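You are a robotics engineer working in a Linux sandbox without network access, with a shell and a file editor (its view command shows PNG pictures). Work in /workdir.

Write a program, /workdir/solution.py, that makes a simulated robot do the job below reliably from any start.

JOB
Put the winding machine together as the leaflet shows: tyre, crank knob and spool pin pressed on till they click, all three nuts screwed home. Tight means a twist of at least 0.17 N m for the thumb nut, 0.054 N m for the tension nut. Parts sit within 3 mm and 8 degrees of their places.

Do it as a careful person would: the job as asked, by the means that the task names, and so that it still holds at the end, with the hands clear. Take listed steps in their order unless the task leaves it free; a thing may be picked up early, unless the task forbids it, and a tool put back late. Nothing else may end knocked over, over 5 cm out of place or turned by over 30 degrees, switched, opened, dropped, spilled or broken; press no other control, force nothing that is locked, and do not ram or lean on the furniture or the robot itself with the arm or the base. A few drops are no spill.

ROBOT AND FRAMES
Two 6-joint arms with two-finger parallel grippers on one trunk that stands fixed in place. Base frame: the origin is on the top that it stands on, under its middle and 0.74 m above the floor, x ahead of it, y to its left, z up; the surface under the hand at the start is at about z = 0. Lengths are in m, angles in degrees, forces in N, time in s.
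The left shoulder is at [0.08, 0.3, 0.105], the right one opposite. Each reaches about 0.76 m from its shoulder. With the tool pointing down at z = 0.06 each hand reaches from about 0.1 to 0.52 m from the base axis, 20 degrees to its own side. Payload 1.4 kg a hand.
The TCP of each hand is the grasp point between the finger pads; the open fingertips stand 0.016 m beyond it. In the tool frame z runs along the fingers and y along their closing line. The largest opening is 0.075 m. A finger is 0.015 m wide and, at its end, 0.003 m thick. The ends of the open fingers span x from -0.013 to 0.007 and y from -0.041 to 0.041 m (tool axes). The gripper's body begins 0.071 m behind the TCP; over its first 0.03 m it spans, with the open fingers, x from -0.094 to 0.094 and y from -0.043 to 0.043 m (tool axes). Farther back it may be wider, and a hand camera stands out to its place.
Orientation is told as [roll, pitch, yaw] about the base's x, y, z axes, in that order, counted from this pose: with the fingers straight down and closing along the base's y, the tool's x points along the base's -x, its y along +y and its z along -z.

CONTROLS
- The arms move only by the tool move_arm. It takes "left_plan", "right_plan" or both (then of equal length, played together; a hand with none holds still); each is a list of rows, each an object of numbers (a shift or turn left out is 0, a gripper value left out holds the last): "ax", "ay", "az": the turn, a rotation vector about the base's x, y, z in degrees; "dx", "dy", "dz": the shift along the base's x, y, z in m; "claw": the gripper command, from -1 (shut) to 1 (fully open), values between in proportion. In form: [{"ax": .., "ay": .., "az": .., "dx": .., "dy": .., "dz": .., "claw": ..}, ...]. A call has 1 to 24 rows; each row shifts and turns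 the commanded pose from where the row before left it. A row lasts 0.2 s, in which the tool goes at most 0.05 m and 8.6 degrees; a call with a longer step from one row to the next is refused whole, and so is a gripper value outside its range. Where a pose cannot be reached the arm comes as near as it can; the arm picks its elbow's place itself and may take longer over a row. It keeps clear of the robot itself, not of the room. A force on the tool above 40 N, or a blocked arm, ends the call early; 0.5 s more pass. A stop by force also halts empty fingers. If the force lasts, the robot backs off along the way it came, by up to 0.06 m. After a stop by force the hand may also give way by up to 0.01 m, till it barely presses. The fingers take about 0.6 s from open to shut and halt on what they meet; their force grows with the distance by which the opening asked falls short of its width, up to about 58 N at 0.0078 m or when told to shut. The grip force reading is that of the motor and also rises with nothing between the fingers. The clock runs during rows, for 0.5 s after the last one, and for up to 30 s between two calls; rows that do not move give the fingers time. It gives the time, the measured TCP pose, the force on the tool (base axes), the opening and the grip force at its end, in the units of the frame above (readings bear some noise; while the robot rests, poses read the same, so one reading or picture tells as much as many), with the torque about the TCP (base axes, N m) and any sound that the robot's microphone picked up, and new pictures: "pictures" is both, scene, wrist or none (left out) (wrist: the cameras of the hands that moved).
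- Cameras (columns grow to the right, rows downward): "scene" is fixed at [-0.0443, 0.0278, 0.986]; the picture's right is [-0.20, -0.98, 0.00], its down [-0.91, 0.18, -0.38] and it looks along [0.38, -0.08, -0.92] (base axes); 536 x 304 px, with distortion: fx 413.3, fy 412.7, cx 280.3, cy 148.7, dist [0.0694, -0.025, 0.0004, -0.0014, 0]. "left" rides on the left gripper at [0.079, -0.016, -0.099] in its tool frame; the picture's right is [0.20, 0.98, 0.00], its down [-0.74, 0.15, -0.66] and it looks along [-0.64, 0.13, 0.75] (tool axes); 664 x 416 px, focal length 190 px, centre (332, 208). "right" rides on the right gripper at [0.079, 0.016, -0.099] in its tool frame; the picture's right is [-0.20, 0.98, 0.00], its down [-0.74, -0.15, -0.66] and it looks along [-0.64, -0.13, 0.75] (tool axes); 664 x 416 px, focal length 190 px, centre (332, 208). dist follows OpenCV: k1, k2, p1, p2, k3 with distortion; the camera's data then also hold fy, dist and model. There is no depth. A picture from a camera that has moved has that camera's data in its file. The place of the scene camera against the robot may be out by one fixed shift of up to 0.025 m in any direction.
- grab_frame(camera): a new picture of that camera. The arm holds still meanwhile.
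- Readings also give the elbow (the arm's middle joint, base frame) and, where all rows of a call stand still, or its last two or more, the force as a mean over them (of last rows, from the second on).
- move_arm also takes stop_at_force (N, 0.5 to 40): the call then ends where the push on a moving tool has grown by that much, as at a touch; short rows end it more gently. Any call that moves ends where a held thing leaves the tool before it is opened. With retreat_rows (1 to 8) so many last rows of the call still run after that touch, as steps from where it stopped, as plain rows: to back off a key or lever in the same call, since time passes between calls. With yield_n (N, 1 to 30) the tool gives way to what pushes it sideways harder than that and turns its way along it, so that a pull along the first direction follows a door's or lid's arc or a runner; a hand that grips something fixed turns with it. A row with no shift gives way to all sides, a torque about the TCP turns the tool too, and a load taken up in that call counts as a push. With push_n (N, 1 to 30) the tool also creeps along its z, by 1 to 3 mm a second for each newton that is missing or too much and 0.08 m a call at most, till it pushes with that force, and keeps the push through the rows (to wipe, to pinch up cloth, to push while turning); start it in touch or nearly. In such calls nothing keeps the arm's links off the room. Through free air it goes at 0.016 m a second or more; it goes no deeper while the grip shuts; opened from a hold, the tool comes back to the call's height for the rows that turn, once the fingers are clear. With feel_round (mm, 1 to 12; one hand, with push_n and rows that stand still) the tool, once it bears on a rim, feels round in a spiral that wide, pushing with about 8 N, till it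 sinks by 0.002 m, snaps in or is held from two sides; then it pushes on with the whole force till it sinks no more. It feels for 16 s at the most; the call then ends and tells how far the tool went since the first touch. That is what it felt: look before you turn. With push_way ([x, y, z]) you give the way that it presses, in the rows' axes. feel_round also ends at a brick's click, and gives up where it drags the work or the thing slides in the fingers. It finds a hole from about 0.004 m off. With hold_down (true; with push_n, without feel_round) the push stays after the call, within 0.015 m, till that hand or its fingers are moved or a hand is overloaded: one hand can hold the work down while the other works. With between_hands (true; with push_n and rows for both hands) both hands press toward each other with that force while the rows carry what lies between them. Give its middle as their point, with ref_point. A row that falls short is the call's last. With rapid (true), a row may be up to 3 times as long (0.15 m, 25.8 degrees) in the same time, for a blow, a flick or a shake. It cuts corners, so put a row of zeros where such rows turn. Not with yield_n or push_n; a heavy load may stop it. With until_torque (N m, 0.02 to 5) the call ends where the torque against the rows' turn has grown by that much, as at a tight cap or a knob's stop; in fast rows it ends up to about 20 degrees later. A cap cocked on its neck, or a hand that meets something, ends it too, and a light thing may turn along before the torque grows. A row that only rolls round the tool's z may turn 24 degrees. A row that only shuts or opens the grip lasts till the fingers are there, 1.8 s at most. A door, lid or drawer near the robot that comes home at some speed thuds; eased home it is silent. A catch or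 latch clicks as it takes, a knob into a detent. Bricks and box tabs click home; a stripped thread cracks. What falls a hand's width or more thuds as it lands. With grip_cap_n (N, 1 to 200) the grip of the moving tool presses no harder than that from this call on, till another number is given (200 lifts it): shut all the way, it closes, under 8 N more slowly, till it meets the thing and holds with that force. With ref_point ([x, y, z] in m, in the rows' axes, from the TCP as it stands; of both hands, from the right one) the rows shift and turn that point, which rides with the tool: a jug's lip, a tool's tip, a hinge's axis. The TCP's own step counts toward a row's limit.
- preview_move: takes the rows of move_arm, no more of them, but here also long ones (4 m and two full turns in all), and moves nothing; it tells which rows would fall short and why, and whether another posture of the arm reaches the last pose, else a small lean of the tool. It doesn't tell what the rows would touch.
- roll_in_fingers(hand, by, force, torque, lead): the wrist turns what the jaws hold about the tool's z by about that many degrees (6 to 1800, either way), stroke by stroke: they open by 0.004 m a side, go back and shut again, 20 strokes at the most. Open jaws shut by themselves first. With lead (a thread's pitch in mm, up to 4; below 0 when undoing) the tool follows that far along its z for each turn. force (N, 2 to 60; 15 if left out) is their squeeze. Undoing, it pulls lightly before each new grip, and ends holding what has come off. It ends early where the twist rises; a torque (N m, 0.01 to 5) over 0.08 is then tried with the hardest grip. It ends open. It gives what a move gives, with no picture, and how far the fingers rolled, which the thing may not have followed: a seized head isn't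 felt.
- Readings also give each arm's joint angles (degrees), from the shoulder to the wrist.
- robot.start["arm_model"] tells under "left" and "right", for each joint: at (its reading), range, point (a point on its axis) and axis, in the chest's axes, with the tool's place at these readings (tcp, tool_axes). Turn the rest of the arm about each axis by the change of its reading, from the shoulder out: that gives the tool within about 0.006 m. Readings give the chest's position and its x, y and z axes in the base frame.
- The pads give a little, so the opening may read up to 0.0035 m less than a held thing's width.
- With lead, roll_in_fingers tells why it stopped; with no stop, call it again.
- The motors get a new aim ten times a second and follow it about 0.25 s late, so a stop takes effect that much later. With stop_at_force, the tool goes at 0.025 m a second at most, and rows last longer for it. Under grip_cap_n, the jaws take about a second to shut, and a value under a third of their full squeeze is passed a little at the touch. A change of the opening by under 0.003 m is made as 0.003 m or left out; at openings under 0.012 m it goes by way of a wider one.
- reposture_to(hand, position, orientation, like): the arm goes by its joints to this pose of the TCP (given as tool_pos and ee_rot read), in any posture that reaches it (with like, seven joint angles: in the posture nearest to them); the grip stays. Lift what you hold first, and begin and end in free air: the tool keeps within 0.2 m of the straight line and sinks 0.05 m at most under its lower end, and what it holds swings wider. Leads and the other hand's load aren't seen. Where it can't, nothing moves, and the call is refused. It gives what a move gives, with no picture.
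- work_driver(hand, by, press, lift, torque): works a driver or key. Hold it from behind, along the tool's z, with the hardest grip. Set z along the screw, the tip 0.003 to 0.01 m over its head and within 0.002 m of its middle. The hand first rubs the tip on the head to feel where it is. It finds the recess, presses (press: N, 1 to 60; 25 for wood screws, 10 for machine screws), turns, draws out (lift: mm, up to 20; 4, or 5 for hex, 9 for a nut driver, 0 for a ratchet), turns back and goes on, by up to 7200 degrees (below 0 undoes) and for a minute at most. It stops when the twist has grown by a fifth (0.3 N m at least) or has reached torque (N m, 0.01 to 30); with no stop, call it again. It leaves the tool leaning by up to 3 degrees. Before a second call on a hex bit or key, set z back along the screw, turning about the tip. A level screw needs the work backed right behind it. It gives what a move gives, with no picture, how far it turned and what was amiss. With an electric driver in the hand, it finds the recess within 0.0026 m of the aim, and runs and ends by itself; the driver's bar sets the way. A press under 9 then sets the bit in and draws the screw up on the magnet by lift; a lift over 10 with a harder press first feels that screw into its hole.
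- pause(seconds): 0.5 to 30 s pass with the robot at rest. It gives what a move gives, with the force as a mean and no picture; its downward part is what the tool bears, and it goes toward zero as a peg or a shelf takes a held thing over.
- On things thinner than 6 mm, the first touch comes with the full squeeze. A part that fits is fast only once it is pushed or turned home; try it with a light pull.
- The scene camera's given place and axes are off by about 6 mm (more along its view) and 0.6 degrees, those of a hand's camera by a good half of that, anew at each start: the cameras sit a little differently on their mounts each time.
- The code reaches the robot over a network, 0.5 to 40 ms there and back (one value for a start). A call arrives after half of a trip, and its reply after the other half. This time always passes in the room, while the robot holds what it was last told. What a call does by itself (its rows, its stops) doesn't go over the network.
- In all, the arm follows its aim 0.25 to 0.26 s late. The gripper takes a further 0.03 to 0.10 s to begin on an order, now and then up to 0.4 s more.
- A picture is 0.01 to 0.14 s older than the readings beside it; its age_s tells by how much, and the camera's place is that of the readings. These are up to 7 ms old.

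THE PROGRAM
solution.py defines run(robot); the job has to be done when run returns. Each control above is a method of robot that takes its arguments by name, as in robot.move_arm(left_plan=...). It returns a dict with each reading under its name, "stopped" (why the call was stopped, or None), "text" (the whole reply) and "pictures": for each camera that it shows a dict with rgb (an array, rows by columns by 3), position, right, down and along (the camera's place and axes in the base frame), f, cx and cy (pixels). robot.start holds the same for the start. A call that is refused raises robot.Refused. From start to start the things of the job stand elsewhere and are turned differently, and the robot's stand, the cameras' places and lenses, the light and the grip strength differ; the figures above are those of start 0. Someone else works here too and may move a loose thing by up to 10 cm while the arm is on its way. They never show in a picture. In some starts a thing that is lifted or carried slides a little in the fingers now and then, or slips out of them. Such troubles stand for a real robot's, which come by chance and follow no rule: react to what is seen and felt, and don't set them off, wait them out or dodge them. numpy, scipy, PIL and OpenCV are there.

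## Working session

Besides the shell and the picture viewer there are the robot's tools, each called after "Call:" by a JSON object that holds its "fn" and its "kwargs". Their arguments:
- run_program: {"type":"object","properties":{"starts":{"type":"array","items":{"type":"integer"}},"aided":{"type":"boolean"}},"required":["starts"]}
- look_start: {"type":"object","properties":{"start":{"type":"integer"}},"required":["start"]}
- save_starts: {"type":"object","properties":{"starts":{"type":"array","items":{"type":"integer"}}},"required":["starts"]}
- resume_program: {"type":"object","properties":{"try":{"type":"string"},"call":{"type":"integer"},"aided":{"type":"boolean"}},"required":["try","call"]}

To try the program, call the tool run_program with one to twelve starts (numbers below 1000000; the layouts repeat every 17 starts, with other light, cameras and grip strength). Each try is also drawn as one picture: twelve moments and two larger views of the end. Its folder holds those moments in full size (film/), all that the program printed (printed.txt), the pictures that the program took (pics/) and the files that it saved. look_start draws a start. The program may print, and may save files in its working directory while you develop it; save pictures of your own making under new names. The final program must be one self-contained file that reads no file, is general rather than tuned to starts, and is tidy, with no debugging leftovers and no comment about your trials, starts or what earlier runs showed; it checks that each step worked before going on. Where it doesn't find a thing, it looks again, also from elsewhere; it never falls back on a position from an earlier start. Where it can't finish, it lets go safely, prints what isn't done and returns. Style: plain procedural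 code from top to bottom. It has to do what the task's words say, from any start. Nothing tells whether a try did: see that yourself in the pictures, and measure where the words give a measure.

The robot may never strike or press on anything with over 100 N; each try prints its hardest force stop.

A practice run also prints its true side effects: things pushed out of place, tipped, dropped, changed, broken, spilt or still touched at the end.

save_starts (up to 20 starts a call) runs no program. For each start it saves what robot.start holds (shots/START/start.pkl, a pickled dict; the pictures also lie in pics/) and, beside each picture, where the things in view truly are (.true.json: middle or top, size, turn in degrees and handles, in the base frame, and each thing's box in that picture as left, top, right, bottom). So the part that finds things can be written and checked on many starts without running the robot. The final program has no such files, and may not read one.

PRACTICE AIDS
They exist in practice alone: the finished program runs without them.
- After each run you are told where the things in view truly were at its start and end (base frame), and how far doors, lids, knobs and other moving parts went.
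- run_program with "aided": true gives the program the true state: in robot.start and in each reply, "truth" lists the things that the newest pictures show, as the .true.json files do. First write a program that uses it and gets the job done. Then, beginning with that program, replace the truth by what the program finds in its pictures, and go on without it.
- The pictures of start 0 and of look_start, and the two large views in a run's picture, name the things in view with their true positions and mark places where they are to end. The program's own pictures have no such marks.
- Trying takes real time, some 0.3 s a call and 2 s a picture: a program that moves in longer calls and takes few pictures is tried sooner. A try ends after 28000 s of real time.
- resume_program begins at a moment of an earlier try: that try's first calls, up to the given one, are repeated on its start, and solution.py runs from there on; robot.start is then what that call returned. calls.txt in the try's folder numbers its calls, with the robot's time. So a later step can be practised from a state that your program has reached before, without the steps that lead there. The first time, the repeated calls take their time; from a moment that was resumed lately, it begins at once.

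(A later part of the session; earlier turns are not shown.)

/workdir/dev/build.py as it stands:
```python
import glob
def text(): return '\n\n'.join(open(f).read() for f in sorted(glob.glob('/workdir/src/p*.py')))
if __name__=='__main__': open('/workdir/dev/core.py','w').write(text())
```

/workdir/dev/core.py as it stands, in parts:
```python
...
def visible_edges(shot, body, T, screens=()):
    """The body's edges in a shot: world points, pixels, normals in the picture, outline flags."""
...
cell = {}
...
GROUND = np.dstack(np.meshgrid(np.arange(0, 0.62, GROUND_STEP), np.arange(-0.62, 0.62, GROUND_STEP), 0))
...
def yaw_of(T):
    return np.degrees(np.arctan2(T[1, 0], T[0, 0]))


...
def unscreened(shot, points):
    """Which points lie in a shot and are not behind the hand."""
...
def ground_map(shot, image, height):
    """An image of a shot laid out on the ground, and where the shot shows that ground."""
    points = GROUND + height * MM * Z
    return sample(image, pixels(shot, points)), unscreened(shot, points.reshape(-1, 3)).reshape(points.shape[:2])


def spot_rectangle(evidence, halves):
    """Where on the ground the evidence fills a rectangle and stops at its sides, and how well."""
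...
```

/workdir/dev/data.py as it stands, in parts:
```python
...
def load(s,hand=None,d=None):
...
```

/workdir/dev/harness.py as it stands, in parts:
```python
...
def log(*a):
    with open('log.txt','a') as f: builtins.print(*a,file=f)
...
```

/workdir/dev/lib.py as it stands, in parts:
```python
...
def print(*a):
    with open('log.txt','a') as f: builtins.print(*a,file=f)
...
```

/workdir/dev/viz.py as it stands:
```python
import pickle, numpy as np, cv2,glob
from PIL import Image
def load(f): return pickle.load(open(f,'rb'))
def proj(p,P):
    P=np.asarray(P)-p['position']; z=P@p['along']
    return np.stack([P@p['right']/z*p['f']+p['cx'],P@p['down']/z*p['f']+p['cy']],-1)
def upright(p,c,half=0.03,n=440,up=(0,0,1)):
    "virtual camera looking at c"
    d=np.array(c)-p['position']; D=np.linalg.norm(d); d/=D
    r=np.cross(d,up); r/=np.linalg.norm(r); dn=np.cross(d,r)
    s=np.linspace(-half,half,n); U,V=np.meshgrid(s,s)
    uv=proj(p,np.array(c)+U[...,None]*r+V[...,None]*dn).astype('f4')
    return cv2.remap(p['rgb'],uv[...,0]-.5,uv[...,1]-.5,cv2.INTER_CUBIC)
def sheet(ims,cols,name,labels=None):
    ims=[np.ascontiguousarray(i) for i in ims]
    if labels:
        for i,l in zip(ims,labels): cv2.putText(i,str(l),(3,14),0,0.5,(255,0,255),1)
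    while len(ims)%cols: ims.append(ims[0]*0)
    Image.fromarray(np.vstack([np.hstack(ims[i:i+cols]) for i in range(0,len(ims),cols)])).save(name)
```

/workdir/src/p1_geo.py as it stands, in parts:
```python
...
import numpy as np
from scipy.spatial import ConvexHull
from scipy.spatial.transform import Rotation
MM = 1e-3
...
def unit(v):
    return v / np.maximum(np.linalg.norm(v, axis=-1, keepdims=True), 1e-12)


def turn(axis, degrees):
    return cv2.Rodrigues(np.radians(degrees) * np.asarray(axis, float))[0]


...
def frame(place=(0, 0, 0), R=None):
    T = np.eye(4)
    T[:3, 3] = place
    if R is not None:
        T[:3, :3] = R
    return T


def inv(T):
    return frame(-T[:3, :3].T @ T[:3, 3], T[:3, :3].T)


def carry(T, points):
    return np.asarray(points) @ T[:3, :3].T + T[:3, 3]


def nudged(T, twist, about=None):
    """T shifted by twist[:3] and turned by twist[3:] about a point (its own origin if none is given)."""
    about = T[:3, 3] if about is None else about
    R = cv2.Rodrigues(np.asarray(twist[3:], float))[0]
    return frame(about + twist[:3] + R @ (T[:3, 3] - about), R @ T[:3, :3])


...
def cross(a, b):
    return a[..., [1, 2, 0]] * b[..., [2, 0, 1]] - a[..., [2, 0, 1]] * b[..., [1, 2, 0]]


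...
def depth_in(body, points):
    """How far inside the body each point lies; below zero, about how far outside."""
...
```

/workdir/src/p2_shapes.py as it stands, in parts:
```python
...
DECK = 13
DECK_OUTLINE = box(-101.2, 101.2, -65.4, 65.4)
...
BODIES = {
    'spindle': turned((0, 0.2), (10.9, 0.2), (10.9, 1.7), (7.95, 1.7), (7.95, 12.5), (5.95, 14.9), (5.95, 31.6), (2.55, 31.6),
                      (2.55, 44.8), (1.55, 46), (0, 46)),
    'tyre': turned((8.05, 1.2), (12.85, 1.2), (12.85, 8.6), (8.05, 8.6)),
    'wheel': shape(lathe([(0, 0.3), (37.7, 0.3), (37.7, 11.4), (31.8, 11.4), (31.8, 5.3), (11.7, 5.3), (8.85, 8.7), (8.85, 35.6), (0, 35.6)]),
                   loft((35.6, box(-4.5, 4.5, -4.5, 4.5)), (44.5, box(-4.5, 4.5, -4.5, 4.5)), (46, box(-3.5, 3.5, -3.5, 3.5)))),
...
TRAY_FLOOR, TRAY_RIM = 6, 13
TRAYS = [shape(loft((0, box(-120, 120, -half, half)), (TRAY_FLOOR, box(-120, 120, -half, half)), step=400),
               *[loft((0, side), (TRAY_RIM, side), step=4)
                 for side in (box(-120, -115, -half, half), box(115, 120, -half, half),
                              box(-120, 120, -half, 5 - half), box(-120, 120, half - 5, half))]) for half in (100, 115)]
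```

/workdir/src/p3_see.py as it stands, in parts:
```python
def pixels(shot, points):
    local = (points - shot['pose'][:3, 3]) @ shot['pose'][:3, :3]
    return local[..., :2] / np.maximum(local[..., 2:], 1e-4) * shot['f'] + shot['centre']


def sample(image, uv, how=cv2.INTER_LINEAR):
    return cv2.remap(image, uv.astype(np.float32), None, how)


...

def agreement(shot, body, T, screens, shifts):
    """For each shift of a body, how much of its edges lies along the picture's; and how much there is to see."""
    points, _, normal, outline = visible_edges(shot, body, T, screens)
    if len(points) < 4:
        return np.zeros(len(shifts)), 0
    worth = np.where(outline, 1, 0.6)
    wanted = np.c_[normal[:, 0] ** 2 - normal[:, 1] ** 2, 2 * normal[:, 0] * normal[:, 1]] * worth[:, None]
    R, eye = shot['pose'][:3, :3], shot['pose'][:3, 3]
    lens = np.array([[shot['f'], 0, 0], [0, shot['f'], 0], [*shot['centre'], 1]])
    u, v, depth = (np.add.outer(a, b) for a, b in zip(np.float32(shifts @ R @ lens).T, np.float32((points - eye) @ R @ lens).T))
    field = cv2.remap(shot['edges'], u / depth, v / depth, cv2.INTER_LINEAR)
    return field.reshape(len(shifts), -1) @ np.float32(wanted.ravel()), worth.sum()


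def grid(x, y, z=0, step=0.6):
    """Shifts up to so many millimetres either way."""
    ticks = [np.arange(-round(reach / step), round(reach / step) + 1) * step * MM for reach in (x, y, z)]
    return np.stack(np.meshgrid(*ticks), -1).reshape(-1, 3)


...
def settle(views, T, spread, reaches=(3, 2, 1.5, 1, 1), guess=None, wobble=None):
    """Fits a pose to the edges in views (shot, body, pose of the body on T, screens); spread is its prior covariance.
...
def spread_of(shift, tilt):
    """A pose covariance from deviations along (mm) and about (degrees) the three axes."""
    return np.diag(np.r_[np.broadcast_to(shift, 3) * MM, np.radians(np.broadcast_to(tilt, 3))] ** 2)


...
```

```bash
cd /workdir
python - <<'E'
s=open('src/p2_shapes.py').read()
s+='''DARK, METAL = ((-0.9, 0.06, 0.06), (0.35, 0.13, 0.14)), ((0, 0.05, 0.06), (1.2, 0.12, 0.14))
WHITE = (0.28, 0.04, 0.08), (0.3, 0.1, 0.11)
COLOURS = {'spindle': METAL, 'tyre': DARK, 'wheel': ((-0.5, 0.85, 0.06), (0.5, 0.3, 0.2)), 'spacer': DARK, 'bar': WHITE,
           'thumb nut': ((-0.15, 0.22, 0.95), (0.7, 0.18, 0.4)), 'disc': METAL, 'tension nut': DARK, 'crank': DARK,
           'knob': ((0.12, 0.19, 0.31), (0.35, 0.12, 0.12)), 'spool pin': WHITE, 'bobbin': METAL,
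           'spool': ((0, 0.45, 0.25), (0.7, 0.4, 0.3))}
'''
open('src/p2_shapes.py','w').write(s)
s=open('src/p3_see.py').read()
s=s.replace('''def agreement(shot, body, T, screens, shifts):''','''def agreement(shot, body, T, screens, shifts, most=1000):''')
s=s.replace('''    worth = np.where(outline, 1, 0.6)
    wanted''','''    every = 1 + len(points) // most
    points, normal, worth = points[::every], normal[::every], np.where(outline, 1, 0.6)[::every] * every
    wanted''')
open('src/p3_see.py','w').write(s)
E
cat > src/p7_find.py <<'E'
TILE = 60
KEYED = ('bar', 'crank')
REVERSIBLE = ('tyre', 'spacer', 'disc', 'bobbin', 'spool')
ON_STANDS = ('bar', 'disc')
USUAL_TILTS = {'tension nut': (0, 35), 'thumb nut': (0, 35), 'spacer': (0, 45, 90), 'knob': (0, 90), 'spool pin': (0, 85, 100)}
FALLEN_TILTS = (25, 50, 75, 90, 105, 140, 180)


def middle_of(body):
    return (body['edges'][:, :3].min(0) + body['edges'][:, :3].max(0)) / 2


def filling(body):
    """Points spread through a body."""
    points = middle_of(body) + grid(*np.ptp(body['edges'][:, :3], axis=0) / 2 / MM, 2.3)
    return points[depth_in(body, points) > 0]


FILLINGS = {name: filling(body) for name, body in BODIES.items()}


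def place_of(name, T):
    return carry(T, middle_of(BODIES[name]))


def tilt_of(T):
    return np.degrees(np.arccos(np.clip(T[2, 2], -1, 1)))


def levelled(T):
    """T turned by the least angle that makes its axis upright."""
    return frame(T[:3, 3], turn(unit(cross(T[:3, 2], Z)), tilt_of(T)) @ T[:3, :3])


def ground_blend(shots, images, height):
    """One map of the ground from an image of each shot, the nearer shots counting more."""
    total, weights = 0, 1e-9
    for shot, image in zip(shots, images):
        values, seen = ground_map(shot, image, height)
        weight = cv2.erode(np.float32(seen), np.ones((3, 3))) * (0.25 / np.linalg.norm(GROUND - shot['pose'][:3, 3], axis=2)) ** 6
        total, weights = total + weight * values, weights + weight
    return total / weights, weights > 0.1


def nearest_shots(shots, place, count):
    """The shots that show a place best."""
    around = place * [1, 1, 0] + grid(15, 15, 0, 15) + 10 * MM * Z
    worth = [unscreened(shot, around).mean() ** 2 / np.linalg.norm(place - shot['pose'][:3, 3]) for shot in shots]
    return [shots[k] for k in np.argsort(worth)[::-1][:count] if worth[k] > max(1.5, 0.55 * max(worth))]


def find_tray(shots, side):
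    """The grey tray on one side of the base, as (body, pose); None if there is none."""
    warmth, seen = ground_blend(shots, [(s['image'][..., 0] - s['image'][..., 2]) / (s['image'].sum(2) + 30) for s in shots], TRAY_FLOOR)
    near = seen & (GROUND[..., 0] > 0.1) & (GROUND[..., 0] < 0.5) & (side * (GROUND[..., 1] - cell['places'][-1][1, 3]) > 0.05)
    threshold = np.mean(np.percentile(warmth[near], [8, 70]))
    fits = []
    for body in TRAYS:
        rough, merit = spot_rectangle(near * np.where(warmth < threshold, 1, -0.5), body['edges'][:, :2].max(0) / MM - 5)
        views = [(shot, body, np.eye(4), shot['hand']) for shot in nearest_shots(shots, rough[:3, 3], 5)]
        if merit > 0.3 and views:
            pose, _, found = settle(views, rough, spread_of((5, 5, 1), (0.2, 0.2, 3)), (5, 3, 2, 1.5), wobble=spread_of(1, 0.2))
            fits.append((found, body, pose))
    if not fits:
        return None
    _, body, pose = max(fits, key=lambda fit: fit[0])
    return body, frame(pose[:3, 3] * [1, 1, 0], turn(Z, yaw_of(pose)))


def floor_at(places):
    """The height of whatever surface lies at each place."""
    height = np.zeros(len(places))
    for body, T in cell['trays']:
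        height[(abs(carry(inv(T), places)[:, :2]) < body['edges'][:, :2].max(0) - 3 * MM).all(1)] = TRAY_FLOOR * MM
    height[(abs(carry(inv(cell['places'][-1]), places)[:, :2]) < np.array(DECK_OUTLINE[2]) * MM).all(1)] = DECK * MM
    return height


def colour_match(shot, name, points):
    """How like a part's colour the shot is at each point (0 to 1): by brightness, red to green and green to blue."""
    if 'light' not in shot:
        shot['light'] = np.median(shot['image'][::6, ::6]) + 8
    colour = sample(shot['image'], pixels(shot, points)[None])[0] + 8
    traits = np.log(np.c_[colour.mean(1) / shot['light'], colour[:, :2] / colour[:, 1:]])
    usual, scatter = COLOURS[name]
    return np.exp(-0.5 * np.sum(((traits - usual) / scatter) ** 2, 1))


def likeness(shots, name, T, screens=()):
    """How well shots bear out a part at a pose, by its edges and its colour."""
    scores, counts, matches = 0, 30, []
    for shot in shots:
        score, count = agreement(shot, BODIES[name], T, shot['hand'] + list(screens), grid(1, 1, 0, 0.5))
        points = carry(T, FILLINGS[name][::1 + len(FILLINGS[name]) // 150])
        points = points[unscreened(shot, points)]
        scores, counts = scores + score.max(), counts + count
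        matches += list(colour_match(shot, name, points)) if len(points) else []
    return scores / counts * min(1, 2 * np.mean(matches or [0]))


def attitudes(name, tilts):
    """A part's poses at these tilts and all bearings, its middle over the origin and its lowest point level with it."""
    body = BODIES[name]
    points = body['edges'][:, :3] - middle_of(body)
    for tilt in tilts:
        lean = turn(X if name in KEYED else Y, tilt)
        leant = points @ lean.T
        swing = np.hypot(*leant[:, :2].T).max() * (1 if name in KEYED else np.sin(np.radians(tilt)))
        span = 180 if name == 'bar' or name in REVERSIBLE and tilt == 90 else 360
        for yaw in np.linspace(0, span, int(np.radians(span) * swing / (5 * MM)) + 1, endpoint=False):
            yield frame(-leant[:, 2].min() * Z, turn(Z, yaw) @ lean) @ frame(-middle_of(body))


def tiles_round(shots, middle, reach):
    """Square patches of ground round a place, each with the shots that show it best."""
    soft = [dict(shot, edges=cv2.GaussianBlur(shot['edges'], (0, 0), 0.9)) for shot in shots]
    tiles = [(place, nearest_shots(soft, place, 2)) for place in middle * [1, 1, 0] + grid(*reach, 0, TILE)]
    return [tile for tile in tiles if tile[1]]


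def scan(tiles, name, tilts, reach=TILE / 2):
    """The poses on the tiles that suit a part's edges best, the likeliest first."""
    body, poses, results = BODIES[name], list(attitudes(name, tilts)), []
    for place, shots in tiles:
        shifts = grid(reach, reach, 0, 2)
        shifts[:, 2] = floor_at(place + shifts)
        shifts = np.vstack([shifts, shifts + 7 * MM * Z]) if name in ON_STANDS else shifts
        colour = np.mean([np.maximum(*[colour_match(shot, name, place + shifts + z * MM * Z) for z in (3, 9)]) for shot in shots], 0)
        if np.sum(colour > 0.3) < 6:
            continue
        merits = []
        for T in poses:
            scores = [agreement(shot, body, frame(place) @ T, shot['hand'], shifts, 90) for shot in shots]
            merits.append(sum(score for score, _ in scores) / (sum(count for _, count in scores) + 30))
        merits = np.array(merits) * np.minimum(1, 0.6 + colour)
        for _ in range(2):
            k, i = np.unravel_index(merits.argmax(), merits.shape)
            results.append((merits[k, i], place + shifts[i], frame(place + shifts[i]) @ poses[k]))
            merits[:, np.linalg.norm(shifts - shifts[i], axis=1) < 14 * MM] = -1
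    kept = []
    for result in sorted(results, key=lambda result: -result[0]):
        if all(np.linalg.norm(result[1] - other[1]) > 14 * MM for other in kept):
            kept.append(result)
    return [T for _, _, T in kept]


def examine(shots, name, rough):
    """Fits a part to the shots from a rough pose; gives how well they bear it out, and the pose."""
    body = BODIES[name]
    views = [(shot, body, np.eye(4), shot['hand']) for shot in shots]
    centre = frame(middle_of(body))
    centred = [(shot, body, inv(centre), screens) for shot, _, _, screens in views]
    starts = [rough]
    if name in KEYED or name in ('knob', 'spool pin') and tilt_of(rough) > 60:
        starts.append(nudged(rough, np.r_[0, 0, 0, 0, 0, np.pi], place_of(name, rough)))
    if name == 'wheel':
        starts = [rough @ frame(R=turn(Z, yaw)) for yaw in (0, 22, 45, 67)]
    fits = []
    for T in starts:
        free = settle(centred, T @ centre, spread_of(3, 10), (2.5, 2, 1.5, 1, 1), wobble=spread_of(0.6, 0.2))[0]
        fits.append((1, free @ inv(centre)))
        if tilt_of(free) < 20 or tilt_of(T) < 1:
            level = T if tilt_of(T) < 1 else levelled(free) @ inv(centre)
            fits.append((1.1, settle(views, level, spread_of(2, (0, 0, 8)), (2, 1.5, 1, 1), wobble=spread_of(0.6, 0.2))[0]))
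    return max(((favour * likeness(shots, name, T), T) for favour, T in fits), key=lambda fit: fit[0])


def identify(shots, tiles, names, fallen=False):
    """Tells which of the named parts lie where on the tiles: a list of things, each with its name, pose and merit."""
    options = []
    for name in dict.fromkeys(names):
        for rough in scan(tiles, name, FALLEN_TILTS if fallen else USUAL_TILTS.get(name, (0,)))[:2 if name == 'bar' else 7]:
            merit, T = examine(nearest_shots(shots, place_of(name, rough), 4), name, rough)
            options.append(dict(name=name, pose=T, merit=merit, place=place_of(name, T)))
    spots = []
    for option in sorted(options, key=lambda option: -option['merit']):
        option['spot'] = next((k for k, spot in enumerate(spots) if np.linalg.norm((spot - option['place'])[:2]) < 12 * MM), len(spots))
        spots += [option['place']] * (option['spot'] == len(spots))
    merits, best = np.zeros((len(names), len(spots))), {}
    for option in sorted(options, key=lambda option: option['merit']):
        merits[np.array(names) == option['name'], option['spot']] = option['merit']
        best[option['name'], option['spot']] = option
    cell['options'] = options
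    return [best[names[row], spot] for row, spot in zip(*linear_sum_assignment(-merits)) if merits[row, spot] > 0.12]
E
sed -i 's/^from scipy.spatial import ConvexHull/from scipy.optimize import linear_sum_assignment\nfrom scipy.spatial import ConvexHull/' src/p1_geo.py
python dev/build.py; cat > tmp/t2.py <<'E'
import sys; sys.path.insert(0,'/workdir/dev')
from data import *
N={'left':['spindle','tyre','disc','disc','tension nut','knob','spool pin','bobbin','spool'],'right':['wheel','spacer','spacer','bar','thumb nut','thumb nut','crank']}
for s in map(int,sys.argv[1:]):
  res={}
  for hand in('left','right'):
    shots,T,M=load(s,hand); t0=time.time(); side=shots[0]['arm']['side']
    tr=find_tray(shots,side); cell['trays']=[tr]
    tiles=tiles_round(shots,np.r_[0.3,tr[1][1,3],0],(240,180)); out=[]
    th=identify(shots,tiles,N[hand]); res[hand]=(tr,th)
    for t in th:
        k=t['name']; L=T.get(k,[]); d=[np.linalg.norm((t['place']-x['own'])[:2])*1e3 for x in L]
        rival=max([o['merit'] for o in cell['options'] if o['name']==k and all(u['spot']!=o['spot'] for u in th if u['name']==k)]+[0])
        s_='%s %.0f/%.0f'%(k[:4]+k[-1],t['merit']*100,rival*100)
        if L:
            x=L[int(np.argmin(d))]
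            if min(d)>7: s_+=' OFF%.0f'%min(d)
            if abs(x['tilt']-tilt_of(t['pose']))>6: s_+=' T%.0f~%.0f'%(tilt_of(t['pose']),x['tilt'])
        else: s_+=' ?%.0f'%tilt_of(t['pose'])
        out.append(s_)
    print(s,hand[0],'%.0fs'%(time.time()-t0),'MISSING' if len(th)<len(N[hand]) else '',' | '.join(out),flush=True)
  pickle.dump(res,open('/workdir/tmp/scan%d.pkl'%s,'wb'))
E
OMP_NUM_THREADS=1 python tmp/t2.py 0 1 2 3 4 5 6 7 8 > tmp/o1 & OMP_NUM_THREADS=1 python tmp/t2.py 9 10 11 12 13 14 15 16 >tmp/o2; wait; cat tmp/o1 tmp/o2
```

```text
0 l 11s  spine 46/21 | tyree 82/29 | discc 51/49 | discc 48/49 | tenst 82/43 | knobb 43/34 T81~89 | spoon 66/29 ?98 | bobbn 69/46 | spool 67/23
0 r 15s  wheel 65/9 | spacr 79/44 | spacr 62/44 | barr 71/50 | thumt 69/24 | thumt 47/24 T30~0 | crank 69/21
1 l 14s  spine 20/20 OFF349 | tyree 78/31 | discc 56/46 | discc 48/46 | tenst 75/32 | knobb 44/17 | spoon 72/34 ?106 | bobbn 54/60 | spool 63/16
1 r 14s  wheel 64/10 | spacr 83/43 | spacr 85/43 | barr 87/0 | thumt 38/20 T35~16 | thumt 76/20 | crank 74/31
2 l 13s  spine 46/21 | tyree 78/34 | discc 50/46 | discc 50/46 | tenst 58/36 T33~0 | knobb 41/22 | spoon 68/43 | bobbn 62/67 | spool 74/21
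2 r 14s  wheel 42/18 OFF12 | spacr 76/38 OFF11 | spacr 59/38 OFF13 | barr 60/48 OFF18 | thumt 62/13 OFF11 T21~0 | thumt 57/13 OFF9 T26~0 | crank 66/33 OFF8
3 l 11s  spine 22/23 OFF212 | tyree 76/28 | discc 44/44 | discc 43/44 T7~0 | tenst 78/37 | knobb 55/18 | spoon 69/43 | bobbn 72/64 | spool 68/27
3 r 14s  wheel 66/14 | spacr 79/35 | spacr 76/35 | barr 51/43 | thumt 61/11 T25~0 | thumt 58/11 | crank 70/11
4 l 11s  spine 41/18 | tyree 71/32 | discc 44/42 | discc 43/42 | tenst 78/38 | knobb 38/20 | spoon 65/17 | bobbn 70/61 | spool 72/22
4 r 14s  wheel 61/15 | spacr 64/42 | spacr 74/42 | barr 47/40 OFF15 | thumt 77/22 | thumt 60/22 T24~0 | crank 49/38
5 l 11s  spine 51/22 | tyree 82/31 | discc 47/37 | discc 46/37 | tenst 86/23 | knobb 47/32 | spoon 72/38 ?99 | bobbn 66/68 | spool 62/35
5 r 14s  wheel 65/12 | spacr 87/53 | spacr 84/53 | barr 61/0 OFF8 T9~0 | thumt 80/11 | thumt 68/11 | crank 76/14
6 l 11s  spine 35/28 | tyree 84/33 | discc 50/45 | discc 48/45 | tenst 62/38 T34~0 | knobb 34/21 OFF177 | spoon 73/38 ?99 | bobbn 69/66 | spool 70/34
6 r 14s  wheel 63/12 | spacr 81/35 | spacr 73/35 | barr 69/52 T10~0 | thumt 59/8 | thumt 72/8 | crank 66/29
7 l 11s  spine 57/20 | tyree 80/33 | discc 53/44 | discc 52/44 | tenst 85/26 | knobb 58/22 | spoon 71/36 ?99 | bobbn 69/69 | spool 71/35
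7 r 14s  wheel 69/14 | spacr 81/48 | spacr 71/48 | barr 89/57 | thumt 74/23 | thumt 55/23 T23~0 | crank 74/33
8 l 10s  spine 49/22 | tyree 74/34 | discc 44/45 | discc 52/45 | tenst 53/23 T39~0 | knobb 47/21 | spoon 62/31 ?102 | bobbn 63/70 | spool 66/24
8 r 13s  wheel 70/13 | spacr 84/47 | spacr 82/47 | barr 85/53 | thumt 80/20 | thumt 50/20 T23~0 | crank 80/30
9 l 11s  spine 46/24 | tyree 81/32 | discc 54/42 | discc 33/42 | tenst 73/39 | knobb 59/37 | spoon 73/34 ?100 | bobbn 71/61 | spool 75/35
9 r 15s  wheel 61/10 | spacr 79/45 | spacr 75/45 | barr 84/50 | thumt 73/18 | thumt 75/18 | crank 66/19
10 l 15s  spine 60/26 | tyree 81/33 | discc 49/49 | discc 44/49 | tenst 81/38 | knobb 40/27 | spoon 72/46 ?94 | bobbn 68/68 | spool 72/31
10 r 14s  wheel 48/15 | spacr 49/35 OFF157 T33~0 | spacr 65/35 | barr 41/35 | thumt 30/15 T25~0 | thumt 44/15 T26~0 | crank 50/32
11 l 12s  spine 49/19 | tyree 64/31 T9~0 | discc 47/40 | discc 47/40 | tenst 79/33 | knobb 35/33 | spoon 56/34 ?89 | bobbn 41/51 | spool 67/46
11 r 14s  wheel 69/12 | spacr 84/44 | spacr 54/44 | barr 86/45 | thumt 46/21 T31~0 | thumt 66/21 | crank 41/30
12 l 12s  spine 52/24 | tyree 83/15 | discc 50/46 | discc 45/46 | tenst 52/33 T38~49 | knobb 50/22 | spoon 47/39 T92~99 | bobbn 71/43 | spool 69/20
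12 r 14s  wheel 63/15 | spacr 82/45 | spacr 66/45 | barr 58/51 | thumt 70/15 | thumt 51/15 T29~0 | crank 74/35
13 l 11s  spine 44/21 | tyree 67/29 | discc 44/42 | discc 35/42 | tenst 77/38 | knobb 55/25 | spoon 70/39 | bobbn 62/59 | spool 69/20
13 r 14s  wheel 61/13 | spacr 79/35 | spacr 64/35 | barr 51/51 OFF13 T9~0 | thumt 75/6 | thumt 70/6 | crank 74/15
14 l 12s  spine 52/23 | tyree 71/31 | discc 41/46 | discc 45/46 | tenst 80/26 | knobb 37/25 | spoon 63/32 | bobbn 68/63 | spool 71/31
14 r 14s  wheel 68/12 | spacr 59/38 | spacr 85/38 | barr 95/63 | thumt 83/13 | thumt 82/13 | crank 73/34
15 l 11s  spine 32/22 | tyree 47/19 | discc 33/41 | discc 25/41 | tenst 33/36 T36~26 | knobb 33/22 | spoon 67/34 | bobbn 52/37 | spool 63/19
15 r 15s  wheel 50/10 | spacr 69/30 | spacr 40/30 OFF41 T52~0 | barr 53/50 OFF11 | thumt 72/10 | thumt 46/10 T28~0 | crank 49/21
16 l 10s  spine 51/20 | tyree 85/31 | discc 54/44 | discc 43/44 | tenst 70/27 | knobb 67/20 | spoon 75/34 | bobbn 72/57 | spool 77/30
16 r 13s  wheel 54/10 | spacr 52/41 OFF112 T38~0 | spacr 48/41 | barr 65/44 | thumt 63/22 | thumt 67/22 | crank 54/27
```

```bash
cd /workdir; cat >> dev/viz.py <<'E'
def crop(core,shot,name,T,half=24,k=5,draw=True,size=None):
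    "zoomed upright crop with model edges"
    c=core; uv=c.pixels(shot,c.place_of(name,T)); d=np.linalg.norm(c.place_of(name,T)-shot['pose'][:3,3])
    s=k*d/0.19; n=int(2*half*k); M=np.array([[-s,0,n/2+s*uv[0]],[0,-s,n/2+s*uv[1]]])
    im=cv2.warpAffine(shot['image'],M,(n,n),flags=cv2.INTER_CUBIC).clip(0,255).astype(np.uint8)
    if draw:
        for p in c.visible_edges(shot,c.BODIES[name],T,shot['hand'])[1]@M[:,:2].T+M[:,2]: cv2.circle(im,(int(p[0]),int(p[1])),1,(0,255,0),-1)
    return im
E
cat > tmp/t4.py <<'E'
import sys; sys.path.insert(0,'/workdir/dev')
from data import *
from viz import *
ims=[];lab=[]
for s,hand,names in((13,'left',('disc','bobbin')),(15,'left',('disc','tension nut')),(8,'right',('thumb nut',)),(16,'right',('spacer',)),(15,'right',('spacer',)),(10,'right',('spacer',))):
    shots,T,M=load(s,hand); tr,th=pickle.load(open('/workdir/tmp/scan%d.pkl'%s,'rb'))[hand]
    for k in names:
        for x in T[k]:
            t=min([t for t in th if t['name']==k],key=lambda t:np.linalg.norm(t['place']-x['own']))
            ok=np.linalg.norm(t['place']-x['own'])<0.01; P=t['pose'] if ok else frame(x['own']-middle_of(BODIES[k]))
            V=nearest_shots(shots,x['own'],2)
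            for v,dr in((V[0],0),(V[0],ok),(V[-1],0),(V[-1],ok)): ims.append(crop(core,v,k,P,24,4,dr)); lab.append('%d %s %d'%(s,k,x['tilt']))
sheet(ims,8,'/workdir/tmp/a.png',lab)
E
OMP_NUM_THREADS=1 python tmp/t4.py
```

```text
Traceback (most recent call last):
  File "/workdir/tmp/t4.py", line 6, in <module>
    shots,T,M=load(s,hand); tr,th=pickle.load(open('/workdir/tmp/scan%d.pkl'%s,'rb'))[hand]
              ~~~~^^^^^^^^
TypeError: load() takes 1 positional argument but 2 were given
```

View /workdir/tmp/a.png

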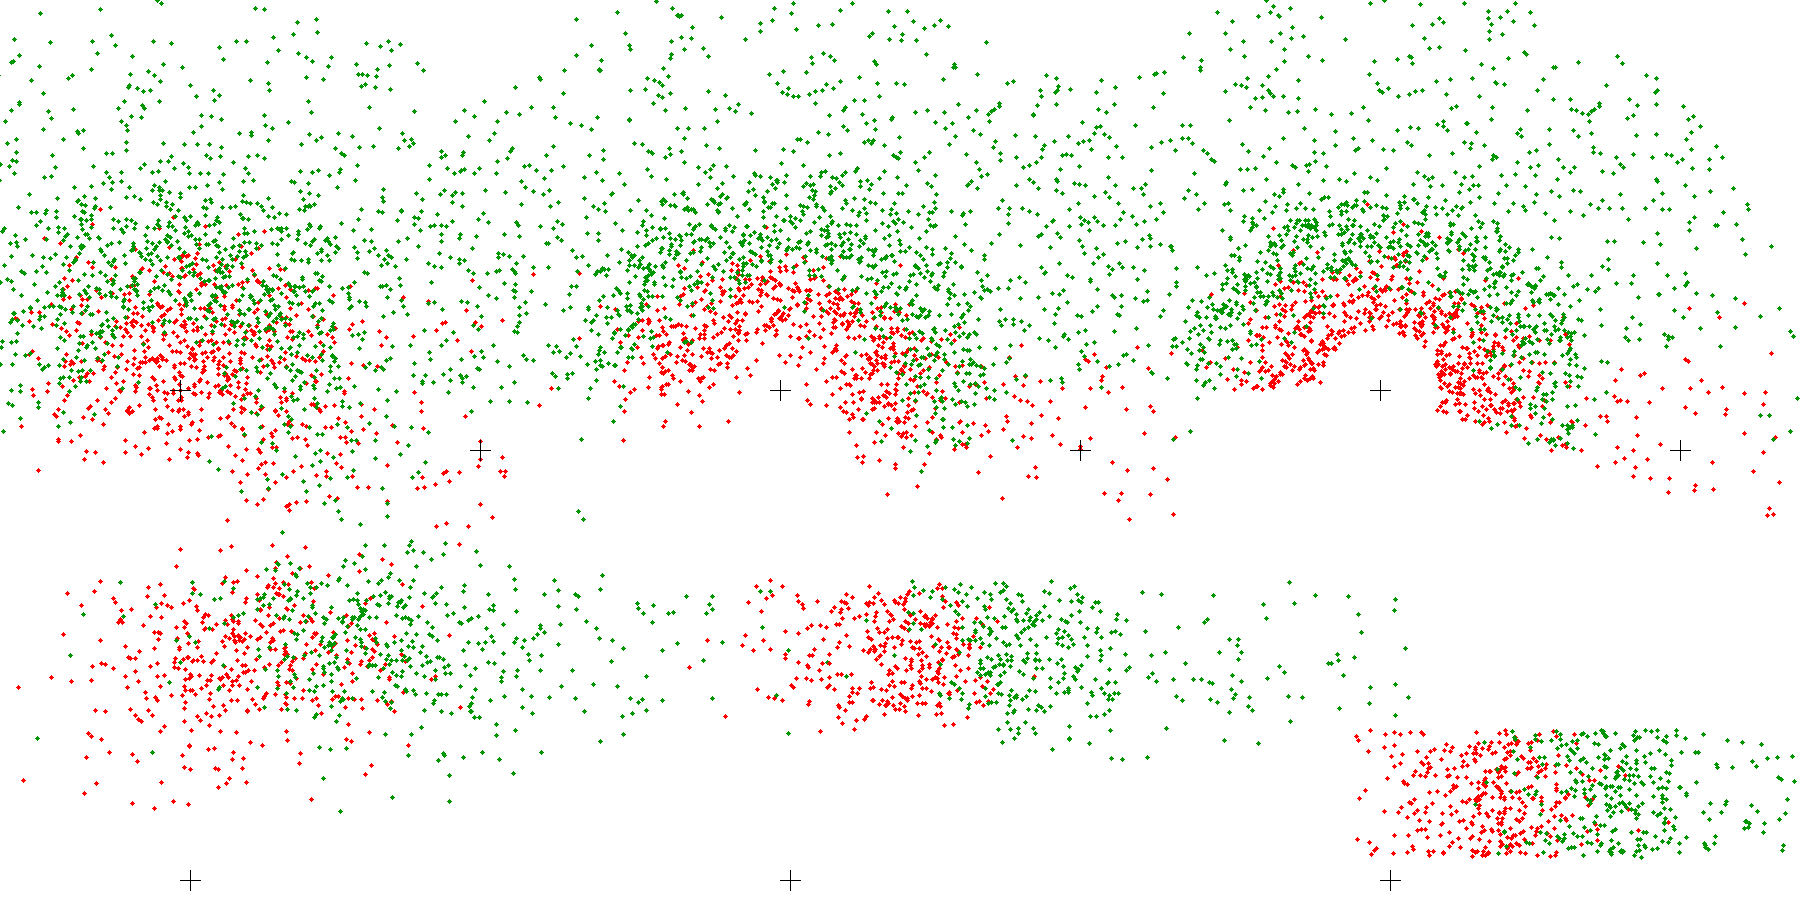

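```bash
cd /workdir && ls && wc -l src/*.py dev/*.py
```

```text
dev
pics
runs
shots
solution.py
src
start0
tmp
   159 src/p1_geo.py
    77 src/p2_shapes.py
   149 src/p3_see.py
   188 src/p4_arm.py
    91 src/p5_move.py
   106 src/p6_base.py
   184 src/p7_find.py
     3 dev/build.py
   966 dev/core.py
    20 dev/data.py
    52 dev/exp.py
    54 dev/fitshape.py
   212 dev/geo.py
    62 dev/harness.py
    33 dev/kin.py
    49 dev/lib.py
    44 dev/meas.py
    11 dev/mont.py
    24 dev/partmodels.py
    42 dev/plate0.py
     9 dev/shapes.py
    28 dev/tmp_sv.py
    27 dev/viz.py
  2590 total
```

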